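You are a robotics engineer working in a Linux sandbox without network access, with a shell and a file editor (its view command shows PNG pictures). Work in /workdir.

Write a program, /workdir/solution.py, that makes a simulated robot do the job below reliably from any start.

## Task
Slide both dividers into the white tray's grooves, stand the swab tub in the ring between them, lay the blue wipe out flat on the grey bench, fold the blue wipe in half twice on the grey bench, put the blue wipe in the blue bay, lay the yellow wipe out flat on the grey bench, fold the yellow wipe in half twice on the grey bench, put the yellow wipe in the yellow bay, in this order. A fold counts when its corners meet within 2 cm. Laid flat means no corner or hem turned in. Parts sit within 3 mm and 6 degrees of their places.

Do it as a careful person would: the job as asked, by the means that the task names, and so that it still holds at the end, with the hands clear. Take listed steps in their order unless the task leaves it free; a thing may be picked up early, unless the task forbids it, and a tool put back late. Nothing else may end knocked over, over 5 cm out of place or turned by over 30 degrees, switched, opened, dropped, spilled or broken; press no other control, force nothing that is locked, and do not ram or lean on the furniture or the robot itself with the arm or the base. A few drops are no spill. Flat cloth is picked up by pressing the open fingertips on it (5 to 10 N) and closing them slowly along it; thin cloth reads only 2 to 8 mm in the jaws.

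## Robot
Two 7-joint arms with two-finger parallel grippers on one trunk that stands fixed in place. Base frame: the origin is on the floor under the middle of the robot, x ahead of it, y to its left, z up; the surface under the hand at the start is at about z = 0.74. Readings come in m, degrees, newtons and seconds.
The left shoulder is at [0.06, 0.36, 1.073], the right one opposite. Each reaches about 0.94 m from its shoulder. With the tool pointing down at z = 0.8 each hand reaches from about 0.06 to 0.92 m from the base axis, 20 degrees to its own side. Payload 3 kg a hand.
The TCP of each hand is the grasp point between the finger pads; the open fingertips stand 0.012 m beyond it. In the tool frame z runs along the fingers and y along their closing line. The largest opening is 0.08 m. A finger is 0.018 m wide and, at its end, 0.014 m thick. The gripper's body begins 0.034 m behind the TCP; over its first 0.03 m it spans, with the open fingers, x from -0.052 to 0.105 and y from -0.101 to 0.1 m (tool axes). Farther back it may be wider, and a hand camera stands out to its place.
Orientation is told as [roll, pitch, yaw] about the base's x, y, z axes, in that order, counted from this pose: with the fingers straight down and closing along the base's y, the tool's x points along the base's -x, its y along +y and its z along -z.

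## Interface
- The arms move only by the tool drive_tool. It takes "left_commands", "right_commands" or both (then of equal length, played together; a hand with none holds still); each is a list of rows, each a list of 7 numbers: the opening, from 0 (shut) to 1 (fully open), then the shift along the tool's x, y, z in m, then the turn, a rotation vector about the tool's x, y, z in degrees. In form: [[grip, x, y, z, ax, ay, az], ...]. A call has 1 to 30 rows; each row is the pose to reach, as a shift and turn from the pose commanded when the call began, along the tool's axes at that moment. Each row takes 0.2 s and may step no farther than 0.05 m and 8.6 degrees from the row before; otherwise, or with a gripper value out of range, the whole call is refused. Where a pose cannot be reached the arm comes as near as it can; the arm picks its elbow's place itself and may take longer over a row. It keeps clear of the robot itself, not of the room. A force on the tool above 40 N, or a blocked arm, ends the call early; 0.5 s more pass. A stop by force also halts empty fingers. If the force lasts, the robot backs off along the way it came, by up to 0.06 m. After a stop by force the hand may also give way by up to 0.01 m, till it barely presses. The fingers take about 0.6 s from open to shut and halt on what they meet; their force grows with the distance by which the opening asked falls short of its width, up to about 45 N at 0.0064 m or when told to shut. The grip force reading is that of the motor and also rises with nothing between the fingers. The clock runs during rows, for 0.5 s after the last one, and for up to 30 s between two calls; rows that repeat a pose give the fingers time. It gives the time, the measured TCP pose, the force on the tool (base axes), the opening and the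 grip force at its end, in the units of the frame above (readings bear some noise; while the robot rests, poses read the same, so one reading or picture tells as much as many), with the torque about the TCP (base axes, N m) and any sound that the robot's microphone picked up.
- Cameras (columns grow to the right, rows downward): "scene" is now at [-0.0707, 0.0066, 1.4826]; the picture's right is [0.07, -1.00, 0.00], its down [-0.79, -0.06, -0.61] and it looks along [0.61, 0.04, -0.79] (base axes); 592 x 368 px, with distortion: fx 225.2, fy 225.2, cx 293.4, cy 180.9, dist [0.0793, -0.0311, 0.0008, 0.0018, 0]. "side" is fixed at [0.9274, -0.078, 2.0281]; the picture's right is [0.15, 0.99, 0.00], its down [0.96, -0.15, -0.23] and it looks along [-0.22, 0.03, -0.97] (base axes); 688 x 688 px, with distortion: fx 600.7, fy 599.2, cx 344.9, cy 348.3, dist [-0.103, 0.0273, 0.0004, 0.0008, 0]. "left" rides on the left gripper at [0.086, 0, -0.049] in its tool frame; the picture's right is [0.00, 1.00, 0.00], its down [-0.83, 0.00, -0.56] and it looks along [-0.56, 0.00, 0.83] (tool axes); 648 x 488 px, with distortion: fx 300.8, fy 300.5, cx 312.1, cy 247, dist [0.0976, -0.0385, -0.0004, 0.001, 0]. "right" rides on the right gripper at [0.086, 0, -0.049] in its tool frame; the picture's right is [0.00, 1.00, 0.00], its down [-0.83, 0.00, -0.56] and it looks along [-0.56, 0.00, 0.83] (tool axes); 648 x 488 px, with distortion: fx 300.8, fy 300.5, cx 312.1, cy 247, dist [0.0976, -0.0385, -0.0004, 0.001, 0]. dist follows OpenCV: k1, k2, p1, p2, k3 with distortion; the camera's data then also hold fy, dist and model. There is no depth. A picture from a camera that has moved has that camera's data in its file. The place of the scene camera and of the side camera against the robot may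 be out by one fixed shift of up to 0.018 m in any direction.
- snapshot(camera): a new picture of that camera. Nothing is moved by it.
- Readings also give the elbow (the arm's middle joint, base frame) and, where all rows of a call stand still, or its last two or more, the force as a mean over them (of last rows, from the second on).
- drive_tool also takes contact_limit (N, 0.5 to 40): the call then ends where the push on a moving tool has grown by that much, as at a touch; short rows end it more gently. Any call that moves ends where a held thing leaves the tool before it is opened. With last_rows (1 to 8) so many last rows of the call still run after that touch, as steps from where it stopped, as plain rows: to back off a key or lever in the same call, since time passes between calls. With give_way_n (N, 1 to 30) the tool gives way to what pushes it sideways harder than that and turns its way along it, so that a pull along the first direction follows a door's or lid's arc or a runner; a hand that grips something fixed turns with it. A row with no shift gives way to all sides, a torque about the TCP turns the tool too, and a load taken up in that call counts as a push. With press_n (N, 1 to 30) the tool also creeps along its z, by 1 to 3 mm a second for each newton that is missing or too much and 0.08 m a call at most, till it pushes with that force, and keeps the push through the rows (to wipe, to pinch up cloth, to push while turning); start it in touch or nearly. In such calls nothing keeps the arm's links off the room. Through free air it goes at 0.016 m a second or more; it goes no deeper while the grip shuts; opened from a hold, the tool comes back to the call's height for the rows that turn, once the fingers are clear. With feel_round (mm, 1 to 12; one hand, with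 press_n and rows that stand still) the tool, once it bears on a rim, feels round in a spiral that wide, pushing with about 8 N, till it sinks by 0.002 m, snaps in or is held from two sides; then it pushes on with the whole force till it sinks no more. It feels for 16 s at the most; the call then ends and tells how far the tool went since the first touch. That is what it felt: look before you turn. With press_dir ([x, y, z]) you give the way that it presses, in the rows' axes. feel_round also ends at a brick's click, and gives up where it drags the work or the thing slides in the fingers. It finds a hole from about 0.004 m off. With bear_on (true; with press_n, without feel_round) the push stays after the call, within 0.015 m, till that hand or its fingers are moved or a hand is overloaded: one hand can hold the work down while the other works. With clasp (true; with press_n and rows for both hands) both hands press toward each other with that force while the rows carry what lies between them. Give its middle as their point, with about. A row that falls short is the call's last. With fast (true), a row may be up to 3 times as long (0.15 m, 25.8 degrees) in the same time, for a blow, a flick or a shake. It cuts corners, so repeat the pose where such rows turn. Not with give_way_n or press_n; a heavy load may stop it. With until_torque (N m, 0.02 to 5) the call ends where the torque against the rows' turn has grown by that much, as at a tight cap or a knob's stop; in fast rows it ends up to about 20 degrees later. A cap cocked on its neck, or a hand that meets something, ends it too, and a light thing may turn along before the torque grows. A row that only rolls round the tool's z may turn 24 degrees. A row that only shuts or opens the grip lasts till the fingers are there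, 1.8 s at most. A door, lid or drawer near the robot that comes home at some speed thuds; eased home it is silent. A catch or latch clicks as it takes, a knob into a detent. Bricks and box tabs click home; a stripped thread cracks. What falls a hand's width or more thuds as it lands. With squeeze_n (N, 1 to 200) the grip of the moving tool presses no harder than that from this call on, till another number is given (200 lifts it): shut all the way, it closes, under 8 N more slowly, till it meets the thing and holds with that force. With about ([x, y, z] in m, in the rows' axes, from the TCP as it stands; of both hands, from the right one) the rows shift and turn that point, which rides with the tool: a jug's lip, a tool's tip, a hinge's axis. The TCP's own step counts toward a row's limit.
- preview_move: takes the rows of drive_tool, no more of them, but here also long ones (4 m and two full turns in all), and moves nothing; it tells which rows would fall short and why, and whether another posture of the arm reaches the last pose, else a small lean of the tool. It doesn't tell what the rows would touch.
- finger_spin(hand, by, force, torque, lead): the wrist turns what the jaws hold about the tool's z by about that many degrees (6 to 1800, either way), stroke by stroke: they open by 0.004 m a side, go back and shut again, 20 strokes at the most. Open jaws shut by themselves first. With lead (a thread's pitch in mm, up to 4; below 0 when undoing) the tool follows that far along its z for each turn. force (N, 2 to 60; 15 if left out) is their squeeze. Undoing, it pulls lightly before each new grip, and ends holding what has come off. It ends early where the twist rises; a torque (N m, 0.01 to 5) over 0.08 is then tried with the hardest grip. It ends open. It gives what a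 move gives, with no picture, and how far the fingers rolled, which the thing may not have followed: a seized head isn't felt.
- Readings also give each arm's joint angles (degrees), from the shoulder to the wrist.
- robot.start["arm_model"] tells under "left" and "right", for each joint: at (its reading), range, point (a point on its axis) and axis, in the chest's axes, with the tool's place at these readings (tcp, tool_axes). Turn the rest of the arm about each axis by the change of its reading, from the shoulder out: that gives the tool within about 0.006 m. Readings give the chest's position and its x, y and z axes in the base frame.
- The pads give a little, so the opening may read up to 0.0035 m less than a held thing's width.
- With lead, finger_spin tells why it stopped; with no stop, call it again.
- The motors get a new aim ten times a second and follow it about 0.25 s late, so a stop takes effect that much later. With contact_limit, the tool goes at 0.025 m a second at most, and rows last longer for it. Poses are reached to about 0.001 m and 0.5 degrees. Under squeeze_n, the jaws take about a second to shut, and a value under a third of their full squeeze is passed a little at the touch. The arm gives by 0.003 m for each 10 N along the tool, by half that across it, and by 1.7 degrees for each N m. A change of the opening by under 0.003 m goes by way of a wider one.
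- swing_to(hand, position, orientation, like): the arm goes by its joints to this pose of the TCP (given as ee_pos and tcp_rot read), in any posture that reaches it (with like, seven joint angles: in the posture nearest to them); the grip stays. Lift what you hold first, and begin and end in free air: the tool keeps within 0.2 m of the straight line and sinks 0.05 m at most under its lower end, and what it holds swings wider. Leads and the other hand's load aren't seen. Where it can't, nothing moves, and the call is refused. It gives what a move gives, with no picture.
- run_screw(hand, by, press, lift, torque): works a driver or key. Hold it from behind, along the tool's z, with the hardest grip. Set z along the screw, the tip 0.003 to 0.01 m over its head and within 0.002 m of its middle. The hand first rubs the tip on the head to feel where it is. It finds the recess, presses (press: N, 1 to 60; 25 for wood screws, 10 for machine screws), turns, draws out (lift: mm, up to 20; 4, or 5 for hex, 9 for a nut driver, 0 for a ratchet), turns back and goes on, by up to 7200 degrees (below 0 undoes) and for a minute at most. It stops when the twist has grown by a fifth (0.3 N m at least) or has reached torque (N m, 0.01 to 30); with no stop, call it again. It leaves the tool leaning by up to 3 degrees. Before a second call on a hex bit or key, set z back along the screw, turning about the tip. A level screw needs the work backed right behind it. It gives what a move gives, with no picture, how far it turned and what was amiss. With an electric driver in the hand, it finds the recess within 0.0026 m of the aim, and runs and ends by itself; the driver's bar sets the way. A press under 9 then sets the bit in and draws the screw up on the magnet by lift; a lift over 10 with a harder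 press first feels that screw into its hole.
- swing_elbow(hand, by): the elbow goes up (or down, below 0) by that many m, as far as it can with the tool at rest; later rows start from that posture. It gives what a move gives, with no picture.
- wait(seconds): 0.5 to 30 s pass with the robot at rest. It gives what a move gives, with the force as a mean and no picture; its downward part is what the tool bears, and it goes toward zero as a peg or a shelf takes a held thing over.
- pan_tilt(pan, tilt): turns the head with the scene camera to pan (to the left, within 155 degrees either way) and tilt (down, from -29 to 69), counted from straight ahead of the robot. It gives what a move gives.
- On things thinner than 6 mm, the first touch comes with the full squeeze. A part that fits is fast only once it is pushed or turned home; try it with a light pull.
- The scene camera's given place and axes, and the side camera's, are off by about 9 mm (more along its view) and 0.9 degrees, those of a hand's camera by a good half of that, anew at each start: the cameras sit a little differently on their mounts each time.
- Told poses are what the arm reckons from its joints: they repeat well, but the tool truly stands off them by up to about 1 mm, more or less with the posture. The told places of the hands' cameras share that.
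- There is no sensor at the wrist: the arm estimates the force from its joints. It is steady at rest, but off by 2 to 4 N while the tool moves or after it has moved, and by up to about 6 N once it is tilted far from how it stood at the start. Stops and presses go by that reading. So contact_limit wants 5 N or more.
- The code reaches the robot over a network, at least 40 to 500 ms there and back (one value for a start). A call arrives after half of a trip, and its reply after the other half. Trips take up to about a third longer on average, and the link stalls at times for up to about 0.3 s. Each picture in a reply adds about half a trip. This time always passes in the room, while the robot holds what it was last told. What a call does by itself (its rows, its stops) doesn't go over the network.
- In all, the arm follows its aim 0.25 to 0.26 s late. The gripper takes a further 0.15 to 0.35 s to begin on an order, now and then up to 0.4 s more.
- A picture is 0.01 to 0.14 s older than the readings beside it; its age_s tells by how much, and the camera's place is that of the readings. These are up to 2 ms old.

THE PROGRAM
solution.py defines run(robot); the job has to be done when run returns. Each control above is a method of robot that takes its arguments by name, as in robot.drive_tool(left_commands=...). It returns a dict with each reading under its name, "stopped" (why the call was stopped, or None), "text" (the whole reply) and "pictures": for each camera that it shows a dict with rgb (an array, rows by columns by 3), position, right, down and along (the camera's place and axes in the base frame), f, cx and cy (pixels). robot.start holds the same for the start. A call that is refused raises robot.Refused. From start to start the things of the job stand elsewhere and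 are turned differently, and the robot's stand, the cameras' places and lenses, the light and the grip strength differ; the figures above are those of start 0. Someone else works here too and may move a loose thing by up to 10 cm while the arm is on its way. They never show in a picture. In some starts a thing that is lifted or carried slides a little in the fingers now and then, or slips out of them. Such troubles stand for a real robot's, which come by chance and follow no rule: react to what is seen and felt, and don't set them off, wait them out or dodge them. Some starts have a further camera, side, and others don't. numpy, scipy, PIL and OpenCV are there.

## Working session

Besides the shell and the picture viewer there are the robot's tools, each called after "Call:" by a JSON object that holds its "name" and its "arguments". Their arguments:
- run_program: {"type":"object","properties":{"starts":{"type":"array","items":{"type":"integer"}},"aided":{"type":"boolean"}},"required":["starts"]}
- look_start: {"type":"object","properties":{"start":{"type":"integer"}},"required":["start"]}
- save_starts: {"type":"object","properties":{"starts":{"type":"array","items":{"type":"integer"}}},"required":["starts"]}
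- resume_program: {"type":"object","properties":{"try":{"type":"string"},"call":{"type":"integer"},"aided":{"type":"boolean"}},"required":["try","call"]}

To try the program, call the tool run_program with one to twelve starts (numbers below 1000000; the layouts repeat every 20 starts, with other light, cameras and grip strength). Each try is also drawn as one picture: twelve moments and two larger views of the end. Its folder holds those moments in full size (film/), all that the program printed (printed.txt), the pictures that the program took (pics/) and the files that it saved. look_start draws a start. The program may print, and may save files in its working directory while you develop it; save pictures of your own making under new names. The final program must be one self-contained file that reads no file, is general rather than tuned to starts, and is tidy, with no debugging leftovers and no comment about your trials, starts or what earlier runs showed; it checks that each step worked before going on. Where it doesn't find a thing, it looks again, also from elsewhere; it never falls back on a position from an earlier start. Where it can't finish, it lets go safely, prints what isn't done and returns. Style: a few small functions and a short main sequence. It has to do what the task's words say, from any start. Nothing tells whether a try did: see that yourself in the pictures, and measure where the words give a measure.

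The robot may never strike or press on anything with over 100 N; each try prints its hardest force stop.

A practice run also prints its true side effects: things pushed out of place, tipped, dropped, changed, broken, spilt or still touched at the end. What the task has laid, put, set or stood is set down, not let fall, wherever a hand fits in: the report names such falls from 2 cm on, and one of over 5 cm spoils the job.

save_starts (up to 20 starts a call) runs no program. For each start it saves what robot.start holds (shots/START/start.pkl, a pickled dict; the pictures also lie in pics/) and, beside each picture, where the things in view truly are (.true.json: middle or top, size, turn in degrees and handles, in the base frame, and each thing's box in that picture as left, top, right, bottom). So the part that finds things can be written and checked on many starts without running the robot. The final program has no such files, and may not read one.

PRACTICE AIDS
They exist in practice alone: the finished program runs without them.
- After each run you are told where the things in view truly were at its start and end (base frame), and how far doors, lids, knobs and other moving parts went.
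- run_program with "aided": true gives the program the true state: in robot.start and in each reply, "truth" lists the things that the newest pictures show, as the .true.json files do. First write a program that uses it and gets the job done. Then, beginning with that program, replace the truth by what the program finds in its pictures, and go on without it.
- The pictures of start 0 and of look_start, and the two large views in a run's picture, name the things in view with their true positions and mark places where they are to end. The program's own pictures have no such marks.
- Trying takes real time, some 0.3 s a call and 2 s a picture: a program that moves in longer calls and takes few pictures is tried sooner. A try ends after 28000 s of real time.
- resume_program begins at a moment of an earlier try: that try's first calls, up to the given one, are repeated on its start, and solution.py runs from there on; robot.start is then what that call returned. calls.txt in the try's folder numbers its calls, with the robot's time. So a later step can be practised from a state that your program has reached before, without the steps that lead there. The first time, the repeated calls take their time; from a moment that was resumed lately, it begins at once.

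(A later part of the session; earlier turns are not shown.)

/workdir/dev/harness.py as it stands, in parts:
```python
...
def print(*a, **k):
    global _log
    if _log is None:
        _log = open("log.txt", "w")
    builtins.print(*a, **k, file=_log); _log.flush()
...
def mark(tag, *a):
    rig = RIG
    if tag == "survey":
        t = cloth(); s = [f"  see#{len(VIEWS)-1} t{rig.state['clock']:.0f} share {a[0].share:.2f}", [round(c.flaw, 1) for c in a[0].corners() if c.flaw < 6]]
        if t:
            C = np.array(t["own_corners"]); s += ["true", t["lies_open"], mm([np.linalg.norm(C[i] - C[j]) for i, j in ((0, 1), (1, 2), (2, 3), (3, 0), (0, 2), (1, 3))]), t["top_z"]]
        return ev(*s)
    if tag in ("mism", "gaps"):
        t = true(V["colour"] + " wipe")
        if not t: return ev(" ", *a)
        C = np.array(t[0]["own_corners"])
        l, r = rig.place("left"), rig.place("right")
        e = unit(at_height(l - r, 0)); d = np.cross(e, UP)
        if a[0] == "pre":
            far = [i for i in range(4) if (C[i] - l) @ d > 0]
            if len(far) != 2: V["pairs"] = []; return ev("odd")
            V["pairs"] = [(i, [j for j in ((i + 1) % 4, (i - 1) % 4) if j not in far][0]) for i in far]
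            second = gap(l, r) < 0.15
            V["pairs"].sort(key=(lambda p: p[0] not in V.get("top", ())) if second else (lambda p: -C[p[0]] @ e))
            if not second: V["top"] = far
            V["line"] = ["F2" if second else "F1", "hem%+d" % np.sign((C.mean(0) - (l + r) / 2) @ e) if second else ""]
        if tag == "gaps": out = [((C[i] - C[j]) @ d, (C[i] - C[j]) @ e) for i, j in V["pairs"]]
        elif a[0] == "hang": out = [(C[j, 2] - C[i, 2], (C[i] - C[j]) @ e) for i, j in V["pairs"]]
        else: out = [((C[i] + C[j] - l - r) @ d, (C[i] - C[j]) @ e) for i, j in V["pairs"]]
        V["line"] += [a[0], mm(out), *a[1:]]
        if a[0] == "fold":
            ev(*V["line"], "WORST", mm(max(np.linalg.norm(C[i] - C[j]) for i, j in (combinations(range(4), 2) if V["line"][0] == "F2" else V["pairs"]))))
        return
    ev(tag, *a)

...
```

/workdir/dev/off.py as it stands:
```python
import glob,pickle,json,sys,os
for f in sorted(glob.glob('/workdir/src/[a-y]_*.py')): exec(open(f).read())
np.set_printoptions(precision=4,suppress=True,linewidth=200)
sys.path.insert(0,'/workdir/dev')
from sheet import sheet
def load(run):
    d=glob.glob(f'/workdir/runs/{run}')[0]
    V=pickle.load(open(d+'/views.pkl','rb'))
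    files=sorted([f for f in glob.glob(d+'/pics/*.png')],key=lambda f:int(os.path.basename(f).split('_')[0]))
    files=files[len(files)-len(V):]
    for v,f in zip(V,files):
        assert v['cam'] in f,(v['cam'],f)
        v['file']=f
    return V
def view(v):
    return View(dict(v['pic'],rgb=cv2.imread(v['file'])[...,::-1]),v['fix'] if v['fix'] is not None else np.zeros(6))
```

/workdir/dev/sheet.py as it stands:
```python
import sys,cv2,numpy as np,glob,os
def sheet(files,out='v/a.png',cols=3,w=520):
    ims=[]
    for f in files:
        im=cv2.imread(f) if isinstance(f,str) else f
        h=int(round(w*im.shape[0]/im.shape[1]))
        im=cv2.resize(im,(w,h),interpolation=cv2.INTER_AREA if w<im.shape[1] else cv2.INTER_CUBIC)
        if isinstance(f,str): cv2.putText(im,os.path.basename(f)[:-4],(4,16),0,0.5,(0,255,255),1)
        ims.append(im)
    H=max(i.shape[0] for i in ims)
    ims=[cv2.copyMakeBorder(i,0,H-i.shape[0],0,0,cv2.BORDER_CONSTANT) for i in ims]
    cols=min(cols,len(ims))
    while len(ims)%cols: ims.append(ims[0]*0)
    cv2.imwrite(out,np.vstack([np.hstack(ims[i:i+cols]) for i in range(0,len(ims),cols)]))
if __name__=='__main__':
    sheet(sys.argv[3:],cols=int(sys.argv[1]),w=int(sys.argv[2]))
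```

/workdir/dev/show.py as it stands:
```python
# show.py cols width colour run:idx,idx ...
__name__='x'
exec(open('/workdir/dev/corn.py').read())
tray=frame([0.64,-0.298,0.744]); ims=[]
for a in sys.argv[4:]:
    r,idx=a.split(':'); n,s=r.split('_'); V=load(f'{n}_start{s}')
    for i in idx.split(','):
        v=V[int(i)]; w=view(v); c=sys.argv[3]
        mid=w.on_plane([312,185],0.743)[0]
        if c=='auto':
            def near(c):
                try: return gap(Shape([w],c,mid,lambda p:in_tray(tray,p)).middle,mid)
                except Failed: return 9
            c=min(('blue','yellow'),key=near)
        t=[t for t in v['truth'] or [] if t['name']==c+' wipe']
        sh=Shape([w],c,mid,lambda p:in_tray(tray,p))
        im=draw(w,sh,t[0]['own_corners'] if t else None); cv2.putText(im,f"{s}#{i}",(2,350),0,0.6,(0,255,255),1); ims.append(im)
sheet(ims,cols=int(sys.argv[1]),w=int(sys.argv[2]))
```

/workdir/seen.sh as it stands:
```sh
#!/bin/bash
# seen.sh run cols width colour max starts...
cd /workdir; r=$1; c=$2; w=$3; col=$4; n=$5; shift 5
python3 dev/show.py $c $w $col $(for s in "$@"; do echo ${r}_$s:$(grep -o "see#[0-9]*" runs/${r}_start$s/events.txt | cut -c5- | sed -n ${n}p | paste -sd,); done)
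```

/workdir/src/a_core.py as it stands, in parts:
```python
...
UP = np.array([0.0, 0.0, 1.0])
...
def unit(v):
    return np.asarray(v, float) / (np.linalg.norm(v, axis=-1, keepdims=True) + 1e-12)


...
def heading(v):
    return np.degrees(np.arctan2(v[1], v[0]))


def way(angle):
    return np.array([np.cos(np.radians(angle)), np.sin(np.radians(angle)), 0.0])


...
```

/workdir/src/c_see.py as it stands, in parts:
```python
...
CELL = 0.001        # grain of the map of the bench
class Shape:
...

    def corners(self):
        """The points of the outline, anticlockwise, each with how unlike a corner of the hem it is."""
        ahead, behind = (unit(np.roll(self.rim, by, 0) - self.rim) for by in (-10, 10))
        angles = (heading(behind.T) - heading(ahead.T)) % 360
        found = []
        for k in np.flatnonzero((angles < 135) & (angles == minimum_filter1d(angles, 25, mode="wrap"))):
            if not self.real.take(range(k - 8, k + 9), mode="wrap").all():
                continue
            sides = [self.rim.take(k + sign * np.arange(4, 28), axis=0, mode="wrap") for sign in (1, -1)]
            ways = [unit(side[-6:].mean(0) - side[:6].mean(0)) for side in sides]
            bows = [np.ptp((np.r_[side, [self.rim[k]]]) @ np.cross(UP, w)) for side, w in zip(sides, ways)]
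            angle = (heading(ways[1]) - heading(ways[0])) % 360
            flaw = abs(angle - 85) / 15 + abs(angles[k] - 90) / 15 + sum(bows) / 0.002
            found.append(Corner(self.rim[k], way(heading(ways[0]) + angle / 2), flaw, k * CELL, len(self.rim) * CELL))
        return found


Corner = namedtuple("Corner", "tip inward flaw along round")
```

```bash
cd /workdir && cat src/b_parts.py; cat dev/x_parts.py; cat dev/corn.py
```

```text
# ---------------------------------------------------------------- the tray and its parts

FLOOR = BENCH + 0.004                       # top of the tray's floor
BAY = {"blue": 0.111, "yellow": -0.111}     # middles of the bays, along the tray
GROOVES = (-0.029, 0.029)
LABEL = (box((-0.0527, 0.0527), (-0.0527, 0.0527), (0,))[:, None] + disc(0.007, count=16)).reshape(-1, 3)
DIVIDER = [np.r_[box((-0.0015, 0.0015), (-0.0848, 0.0848), (0.004, 0.039)),
                 box((-0.0015, 0.0015), (-0.081, 0.081), (0.0,))],
           box((-0.006, 0.006), (-0.022, 0.022), (0.039, 0.057))]
LID = [np.r_[disc(0.021, 0.074), disc(0.021, 0.09)]]
ON_BENCH = np.array([0.02, 0.02, 1e-5, 1e-5, 1e-5, 0.3])    # how a standing thing may differ from a guess


def over_bench(point):
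    return 0.2 < point[0] < 1.03 and abs(point[1]) < 0.7


def spot(view, colour, z, least=12):
    """The patches of a colour over the bench, each with its middle."""
    found = [(view.middle(blob, z), blob) for blob in view.blobs(colour, least)]
    return [(middle, blob) for middle, blob in found if over_bench(middle)]


def guess_tray(view):
    """The tray's rough pose: a blue and a yellow label with white floor between them."""
    best, brightest = None, 1.15 * np.median(view.rgb)
    labels = [[middle for middle, blob in spot(view, colour, FLOOR, 40) if 0.007 < view.area(blob, FLOOR) < 0.018]
              for colour in BAY]
    for blue, yellow in product(*labels):
        pose = frame((blue + yellow) / 2, heading(blue - yellow) - 90)
        floor = view.pixels(placed(pose, box((-0.05, -0.04, 0.04, 0.05), (-0.01, 0, 0.01), (0,))))
        light = np.median(cv2.remap(view.rgb, np.float32([floor]), None, cv2.INTER_LINEAR).min(2))
        if abs(gap(blue, yellow) - 2 * BAY["blue"]) < 0.035 and light > brightest:
            best, brightest = pose, light
    return best


def label_edges(view, tray):
    edges = []
    for colour, y in BAY.items():
        near = [blob for middle, blob in spot(view, colour, FLOOR, 400)
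                if gap(middle, placed(tray, [0, y, 0])) < 0.065]
        if near:
            edges.append((view, view.edge(near[0], colour), LABEL + [0, y, 0]))
    return edges


def calibrate(rig, hand, tray, poses, doubt):
    """Fits the hand camera's mounting error and the tray's pose to the labels seen from the poses."""
    edges = []
    for pose in poses:
        rig.travel(hand, pose)
        edges += label_edges(rig.look(hand), tray)
    if len(edges) <= len(poses):
        return None

    def residuals(x):
        return np.concatenate([misfit(nudged(view.told, x[:6]), rays, [placed(nudged(tray, x[6:]), label)])
                               for view, rays, label in edges])

    x, share = solve(residuals, [0.003] * 3 + [0.004] * 3 + [doubt, doubt, 1e-4, 1e-6, 1e-6, 5 * doubt])
    print("calib", hand, np.round(x, 4), share)  # DEV
    if share < 0.7:
        return None
    rig.fix[hand] = x[:6]
    return nudged(tray, x[6:])


def find_tray(rig):
    """Finds the tray and calibrates the right hand's camera on it."""
    for lookout in (None, (0.6, -0.3, BENCH), (0.6, -0.1, BENCH)):
        if lookout:
            rig.travel("right", viewpoint(lookout, 0.45, 0, 15))
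        tray = guess_tray(rig.look("right" if lookout else "scene"))
        if tray is not None:
            poses = [viewpoint(tray[:3, 3], *how) for how in ((0.3, -65, 10), (0.25, 0, 0), (0.3, 65, 10), (0.33, 0, 22))]
            tray = calibrate(rig, "right", tray, poses, 0.02)
        if tray is not None:
            return tray
    raise Failed("the tray was not found")


def fit_things(view, colour, blobs, model, guesses, spread):
    """Refines the poses of like things by the outlines of their patches; gives them and the share that fits."""
    rays = np.concatenate([view.edge(blob, colour) for blob in blobs] + [np.empty((0, 3))])
    if len(rays) < 20:
        return guesses, 0.0

    def poses(x):
        return [nudged(guess, part) for guess, part in zip(guesses, x.reshape(-1, 6))]

    x, share = solve(lambda x: misfit(view.pose, rays, [placed(p, solid) for p in poses(x) for solid in model]),
                     np.tile(spread, len(guesses)))
    print("fit", colour, [np.round(coordinates("right", p @ FINGERS_DOWN), 4).tolist() for p in poses(x)], round(share, 2))  # DEV
    return poses(x), share


def in_tray(tray, point):
    return (np.abs(placed(np.linalg.inv(tray), point)[..., :2]) < (0.09, 0.195)).all(-1)


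def dividers_in_rest(view, tray, count):
    """Poses of the dividers that stand in the rest, the nearest first."""
    blobs = [blob for middle, blob in spot(view, "red", BENCH + 0.03, 150) if not in_tray(tray, middle)]
    if not blobs:
        return []
    points = view.on_plane(np.argwhere(np.any(blobs, 0))[::5, ::-1], BENCH + 0.03)
    yaw = wrap(heading(np.linalg.eigh(np.cov(points[:, :2].T))[1][:, 0]), 180)
    rest = frame(at_height(points.mean(0), BENCH + 0.006), yaw)
    guesses = [rest @ frame([0.044 * (k - (count - 1) / 2), 0, 0]) for k in range(count)]
    poses, share = fit_things(view, "red", blobs, DIVIDER, guesses, ON_BENCH)
    return poses if share > 0.6 else []


def take_divider(rig, tray, count):
    rig.opening["right"] = OPEN
    rig.travel("right", viewpoint(placed(tray, [0.17, 0, 0]), 0.36, 0, 0))
    poses = dividers_in_rest(rig.look("right"), tray, count)
    for _ in range(4):
        if not poses:
            return None
        divider = poses[0]
        grasp = reaching("right", placed(divider, [0, 0, 0.055]), heading(divider[:3, 0]))
        hover = grasp @ frame([0, 0, -0.06])
        if gap(hover[:3, 3], rig.place("right")) < 0.008:
            break
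        rig.travel("right", hover, 0.11)
        poses = dividers_in_rest(rig.look("right"), tray, count)
    rig.opening["right"] = 0.062
    rig.move("right", hover, grasp, step=0.02)
    rig.grip(["right"], 0.0)
    held = np.linalg.inv(rig.pose("right")) @ divider
    if not 0.038 < rig.width("right") < 0.047:
        return None
    rig.move("right", shifted(rig.pose("right"), 0.03 * UP), step=0.01)
    rig.move("right", shifted(rig.pose("right"), 0.07 * UP))
    return held


def held_divider(rig, held):
    view = rig.look("right")
    guess = rig.pose("right") @ held
    (pose,), share = fit_things(view, "red", view.blobs("red", 1000)[:1], DIVIDER, [guess], [0.002] * 3 + [0.03, 0.002, 0.03])
    return np.linalg.inv(rig.pose("right")) @ pose


def insert_divider(rig, tray, groove, count):
    held = take_divider(rig, tray, count)
    if held is None:
        raise Failed("no divider")
    seat = tray @ frame([0, groove, 0], -90)
    rig.travel("right", shifted(seat, 0.075 * UP) @ np.linalg.inv(held), 0.16)
    new = held_divider(rig, held)
    print("in hand change", np.round(coordinates("right", np.linalg.inv(held) @ new @ FINGERS_DOWN), 4))  # DEV
    goal = seat @ np.linalg.inv(held)
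    rig.move("right", shifted(goal, 0.046 * UP), step=0.02)
    rig.look("right")
    rig.move("right", shifted(goal, 0.044 * UP), shifted(goal, -0.003 * UP), contact_limit=10)
    print("depth short", rig.place("right") - goal[:3, 3])  # DEV
    rig.grip(["right"], 0.06)
    rig.move("right", shifted(rig.pose("right"), 0.1 * UP))


def standing_tub(view):
    lids = spot(view, "green", BENCH + 0.085, 100)
    if not lids:
        return None
    middle, blob = lids[0]
    (pose,), share = fit_things(view, "green", [blob], LID, [frame(at_height(middle, BENCH))], ON_BENCH * [1, 1, 1, 1, 1, 1e-4])
    return pose if share > 0.3 else None


def stand_tub(rig, tray):
    rig.opening["right"] = OPEN
    lids = spot(rig.look("scene"), "green", BENCH + 0.08, 4)
    rig.travel("right", viewpoint(lids[0][0] if lids else (0.8, -0.05, BENCH), 0.3, 20, -10), 0.18)
    tub = standing_tub(rig.look("right"))
    for _ in range(4):
        if tub is None:
            raise Failed("no tub")
        grasp = reaching("right", placed(tub, [0, 0, 0.081]), heading(tub[:2, 3] - [0.06, -0.36]))
        hover = grasp @ frame([0, 0, -0.06])
        if gap(hover[:3, 3], rig.place("right")) < 0.008:
            break
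        rig.travel("right", hover, 0.13)
        tub = standing_tub(rig.look("right"))
    rig.move("right", hover, grasp, step=0.02)
    rig.grip(["right"], 0.0)
    held = np.linalg.inv(rig.pose("right")) @ tub
    rig.look("right")
    goal = frame(tray[:3, 3], -60) @ np.linalg.inv(held)
    rig.travel("right", shifted(goal, 0.075 * UP), 0.165)
    rig.look("right")
    rig.move("right", shifted(goal, 0.02 * UP), step=0.02)
    rig.look("right")
    rig.move("right", shifted(goal, 0.018 * UP), shifted(goal, -0.003 * UP), contact_limit=7)
    print("depth short", rig.place("right") - goal[:3, 3])  # DEV
    rig.grip(["right"], 0.06)
    rig.move("right", shifted(rig.pose("right"), 0.1 * UP))

def experiment(rig):
    tray = find_tray(rig)
    print("tray", tray[:3, 3], heading(tray[:3, 0]))
    insert_divider(rig, tray, GROOVES[0], 2)
    insert_divider(rig, tray, GROOVES[1], 1)
    stand_tub(rig, tray)
    rig.travel("right", tool([0.4, -0.4, 1.05]))
    over = placed(tray, [-0.04, 0.15, 0.2])
    calibrate(rig, "left", tray, [tool(over, -20), tool(over, -85, -10), tool(over, -150)], 0.0005)
exec(open('/workdir/dev/off.py').read())
def ortho(w,sh,size=0.36):
    g=np.arange(size/2,-size/2,-0.001)
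    xs,ys=np.meshgrid(sh.middle[0]+g,sh.middle[1]+g,indexing='ij')
    px=np.float32(w.pixels(np.stack([xs,ys,xs*0+0.743],-1)))
    im=cv2.remap(np.ascontiguousarray(w.rgb[...,::-1]),px,None,cv2.INTER_CUBIC)
    im=np.uint8(np.clip(im*130/np.median(im),0,255))
    return im,(lambda p:(int((sh.middle[1]+size/2-p[1])*1000),int((sh.middle[0]+size/2-p[0])*1000)))
def draw(w,sh,C=None):
    im,P=ortho(w,sh)
    for p in sh.rim[::4]: cv2.circle(im,P(p),0,(0,255,0),-1)
    if C is not None:
        for c in C: cv2.circle(im,P(c),3,(0,0,255),-1)
    for c in sh.corners():
        cv2.line(im,P(c.tip),P(c.tip+0.022*c.inward),(255,255,255),1)
        cv2.putText(im,"%.1f"%c.flaw,P(c.tip-0.015*c.inward+[-0.005,0.015,0]),0,0.55,(0,0,0),2)
    cv2.putText(im,"%.2f"%sh.share,(2,16),0,0.6,(0,255,255),1)
    return im
if __name__=='__main__':
    ims=[]
    tray=frame([0.64,-0.298,0.744])
    for s in (0,1,2,3,4,5,7,9,14,16,17,18):
        V=[v for v in load(f'016_start{s}') if v['cam']=='left']
        col='yellow' if s in (4,7,9) else 'blue'
        for n,v in enumerate(V[:3]):
            c=col if n else {'blue':'yellow','yellow':'blue'}[col]
            t=[t for t in v['truth'] if t['name']==c+' wipe'][0]
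            w=view(v); sh=Shape([w],c,t['centre'],lambda p:in_tray(tray,p))
            ims.append(draw(w,sh,t['own_corners']))
    sheet(ims,cols=6,w=280)
```

View /workdir/start0/pics/000_side.png

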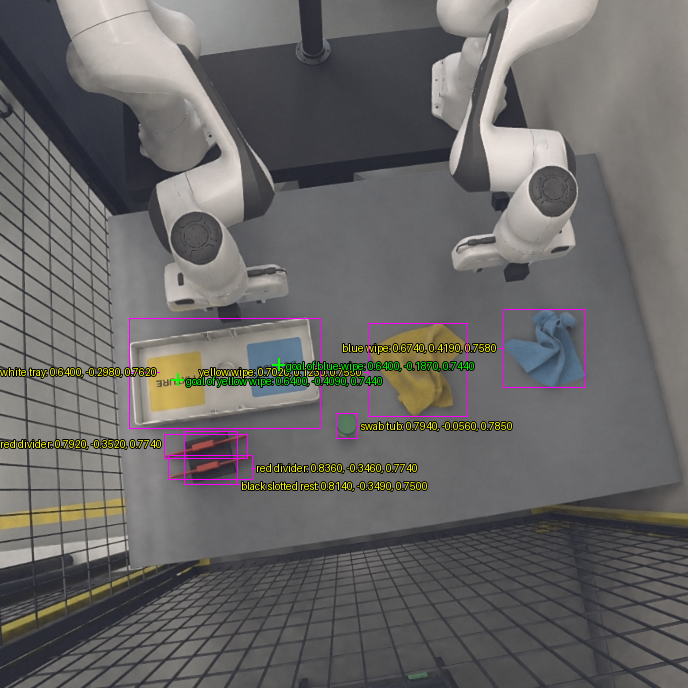

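```bash
cd /workdir && cat dev/feat.py dev/off.py; ls dev; nproc; cat shots/0/pics/*side*.true.json | python3 -c "import json,sys; [print(t) for t in json.load(sys.stdin)]" | cut -c1-900
```

```text
exec(open('/workdir/dev/off.py').read())
tray=frame([0.64,-0.298,0.744]); R=[]
for d in sorted(glob.glob('runs/01[678]*')):
    for n,v in enumerate(load(d[5:])):
        if v['cam']!='left' or (d[5:8]=='017' and not 9<=n<18): continue
        w=view(v); mid=w.on_plane([312,185],0.743)[0]
        T=[t for t in v['truth'] if 'own_corners' in t]
        if not T: continue
        t=min(T,key=lambda t:gap(t['centre'],mid)); C=np.array(t['own_corners'])
        try: sh=Shape([w],t['name'][:-5],mid,lambda p:in_tray(tray,p))
        except Failed: continue
        light=cv2.GaussianBlur(w.rgb.sum(2),(0,0),1)
        L=lambda P: np.log(cv2.remap(light,np.float32(w.pixels(P))[None],None,cv2.INTER_LINEAR,borderMode=1)[0])
        base=np.median(L(sh.points(np.argwhere(sh.mask)[::20,::-1])))
        for c in sh.corners():
            k=int(round(c.along/CELL)); at=lambda i:sh.rim.take(k+np.asarray(i),axis=0,mode='wrap')
            ang=lambda a,b:(heading(at(-b)-at(-a))-heading(at(b)-at(a)))%360
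            def bow(n): return sum(np.ptp(at(s*np.arange(4,n))@np.cross(UP,unit(at(s*n)-at(s*4)))) for s in (1,-1))
            P=np.array([c.tip+r*way(heading(c.inward)+a) for r in np.arange(0.012,0.042,0.003) for a in range(-27,28,9)])
            l=L(P)-base
            R.append([gap(C,c.tip).min()<0.009,c.flaw,ang(5,25),ang(0,10),ang(0,5),1000*bow(28),1000*bow(45),l.std(),l.mean()])
R=np.array(R,float); np.save('v/feat.npy',R)
for name,col in zip('flaw a25 a10 a5 bow28 bow45 lstd lmean'.split(),R.T[1:]):
    print(name,np.percentile(col[R[:,0]>0],[5,25,50,75,95]).round(2),np.percentile(col[(R[:,0]==0)&(R[:,1]<7)],[5,25,50,75,95]).round(2))
from scipy.optimize import minimize
X=np.c_[np.ones(len(R)),abs(R[:,2]-90),np.abs(R[:,3]-95),R[:,4],R[:,5],R[:,6],R[:,7],R[:,8]]; y=R[:,0]
for cols in ([0,1,2,3,4,5,6,7],[0,1,3,4,6],[0,1,3,4],[0,1,3,6],[0,1,2,6]):
    Z=X[:,cols]; sc=np.r_[1,Z.std(0)[1:]]
    r=minimize(lambda b:np.logaddexp(0,-(2*y-1)*(Z/sc@b)).mean(),np.zeros(len(cols))); s=Z/sc@r.x
    print(cols,round(r.fun,3),r.x/sc,'tp',(s[y>0]>0).sum(),'/',y.sum(),'fp',(s[y==0]>0).sum())
print('old tp',(R[y>0,1]<4.4).sum(),'fp',(R[y==0,1]<4.4).sum())
import glob,pickle,json,sys,os
for f in sorted(glob.glob('/workdir/src/[a-y]_*.py')): exec(open(f).read())
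np.set_printoptions(precision=4,suppress=True,linewidth=200)
sys.path.insert(0,'/workdir/dev')
from sheet import sheet
def load(run):
    d=glob.glob(f'/workdir/runs/{run}')[0]
    V=pickle.load(open(d+'/views.pkl','rb'))
    files=sorted([f for f in glob.glob(d+'/pics/*.png')],key=lambda f:int(os.path.basename(f).split('_')[0]))
    files=files[len(files)-len(V):]
    for v,f in zip(V,files):
        assert v['cam'] in f,(v['cam'],f)
        v['file']=f
    return V
def view(v):
    return View(dict(v['pic'],rgb=cv2.imread(v['file'])[...,::-1]),v['fix'] if v['fix'] is not None else np.zeros(6))
base.py
cal0.pkl
cal0.py
cal1.pkl
cal13.pkl
cal2.pkl
corn.py
crum.py
e1.py
e2.py
feat.py
harness.py
off.py
sheet.py
show.py
t1.py
t2.py
t3.py
vis0.py
x_air.py
x_cl1.py
x_cl2.py
x_cl3.py
x_cl4.py
x_cl5.py
x_cl6.py
x_cl7.py
x_cl8.py
x_common.py
x_cyc.py
x_drag.py
x_mid.py
x_parts.py
x_sd.py
x_slide.py
2
time_s
things
```

```bash
cd /workdir && cat shots/0/pics/*side*.true.json | python3 -c "import json,sys; [print(t) for t in json.load(sys.stdin)['things']]" | cut -c1-700; ./seen.sh 018 6 230 blue 1,1 0 1 2 3 4 5 7 9 14 16 17 18
```

```text
{'name': 'red divider', 'centre': [0.792, -0.352, 0.774], 'size': [0.17, 0.012, 0.057], 'yaw': -83.0, 'tilt': 0, 'foot_top_z': [0.746, 0.803], 'box': [164, 434, 247, 458]}
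{'name': 'red divider', 'centre': [0.836, -0.346, 0.774], 'size': [0.17, 0.012, 0.057], 'yaw': -83.0, 'tilt': 0, 'foot_top_z': [0.746, 0.803], 'box': [168, 455, 252, 479]}
{'name': 'swab tub', 'centre': [0.794, -0.056, 0.785], 'size': [0.042, 0.042, 0.09], 'yaw': -125.0, 'tilt': 0, 'foot_top_z': [0.74, 0.83], 'box': [336, 413, 357, 438]}
{'name': 'blue wipe', 'centre': [0.674, 0.419, 0.758], 'corners': [[0.772, 0.398, 0.748], [0.759, 0.481, 0.745], [0.61, 0.477, 0.741], [0.664, 0.314, 0.741]], 'top_z': 0.801, 'own_corners': [[0.61, 0.477, 0.741], [0.615, 0.39, 0.741], [0.664, 0.314, 0.741], [0.759, 0.481, 0.745]], 'lies_open': 0.32, 'box': [503, 309, 585, 387]}
{'name': 'grey bench', 'top': [0.62, 0.052, 0.74], 'size': [1.18, 0.79], 'yaw': -90.0}
{'name': 'blue bay', 'top': [0.64, -0.187, 0.744], 'size': [0.17, 0.158], 'yaw': 180.0}
{'name': 'yellow wipe', 'centre': [0.702, 0.123, 0.755], 'corners': [[0.791, 0.093, 0.749], [0.65, 0.233, 0.741], [0.598, 0.182, 0.75], [0.632, 0.016, 0.745]], 'top_z': 0.786, 'own_corners': [[0.743, 0.062, 0.741], [0.78, 0.173, 0.764], [0.65, 0.233, 0.741], [0.632, 0.016, 0.745]], 'lies_open': 0.43, 'box': [368, 323, 467, 416]}
{'name': 'yellow bay', 'top': [0.64, -0.409, 0.744], 'size': [0.17, 0.158], 'yaw': 180.0}
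{'name': 'white tray', 'centre': [0.64, -0.298, 0.762], 'size': [0.18, 0.39, 0.045], 'yaw': 180.0, 'tilt': 0, 'foot_top_z': [0.74, 0.785], 'box': [129, 318, 320, 428]}
{'name': 'black slotted rest', 'centre': [0.814, -0.349, 0.75], 'size': [0.09, 0.088, 0.02], 'yaw': -83.0, 'tilt': 0, 'foot_top_z': [0.74, 0.76], 'box': [184, 431, 237, 484]}
```

View /workdir/v/a.png

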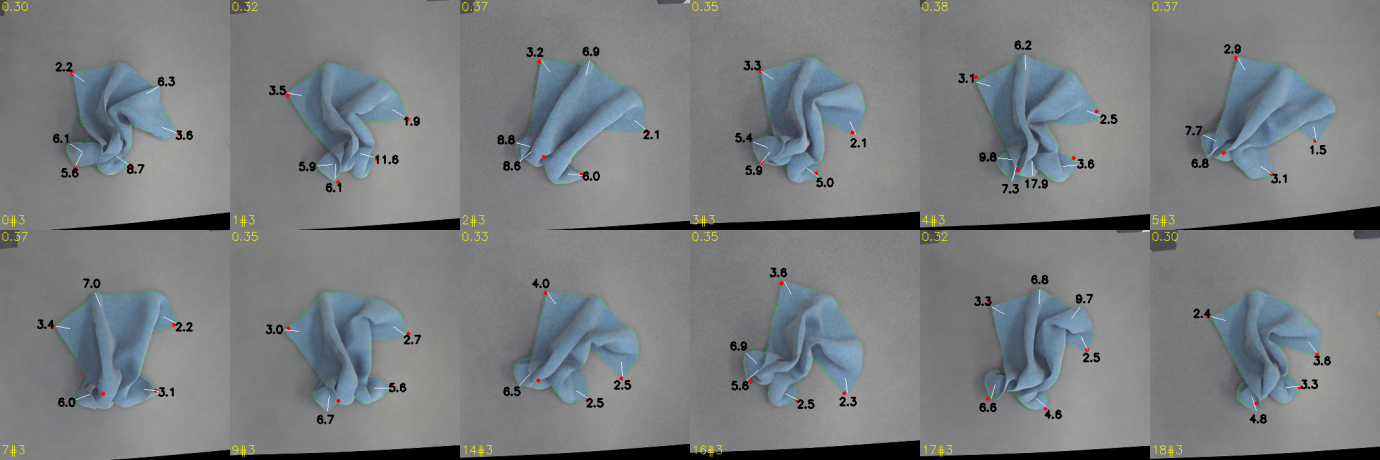

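```bash
cd /workdir && python3 - <<'E'
import re
s=open('src/c_see.py').read()
a=s.index('    def corners(self):'); b=s.index('Corner = namedtuple')
s=s[:a]+'''    def corners(self):
        """The points of the outline, anticlockwise; one with a flaw under 1 looks like a flat corner of the hem."""
        def angles(near, far):
            ahead, behind = (heading((np.roll(self.rim, by * far, 0) - np.roll(self.rim, by * near, 0)).T) for by in (-1, 1))
            return ahead, (behind - ahead) % 360

        (_, tip), (_, point), (ahead, between) = angles(0, 5), angles(0, 10), angles(5, 25)
        found = []
        for k in np.flatnonzero((point < 135) & (point == minimum_filter1d(point, 25, mode="wrap"))):
            if self.real.take(range(k - 8, k + 9), mode="wrap").all():
                sides = [self.rim.take(k + by * np.arange(4, 29), axis=0, mode="wrap") for by in (1, -1)]
                bow = sum(np.ptp(side @ np.cross(UP, unit(side[-1] - side[0]))) for side in sides)
                flaw = abs(between[k] - 90) / 43 + (tip[k] - 123) / 13 + bow / 0.009
                found.append(Corner(self.rim[k], way(ahead[k] + between[k] / 2), flaw, k * CELL, len(self.rim) * CELL))
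        return found


'''+s[b:]
open('src/c_see.py','w').write(s)
E
sed -i 's/if c.flaw < 6\]/if c.flaw < 2]/' dev/harness.py
./seen.sh 018 8 200 blue '1p;4' 0 1 2 3 4 5 7 9 14 16 17 18
```

```text
(no output)
```

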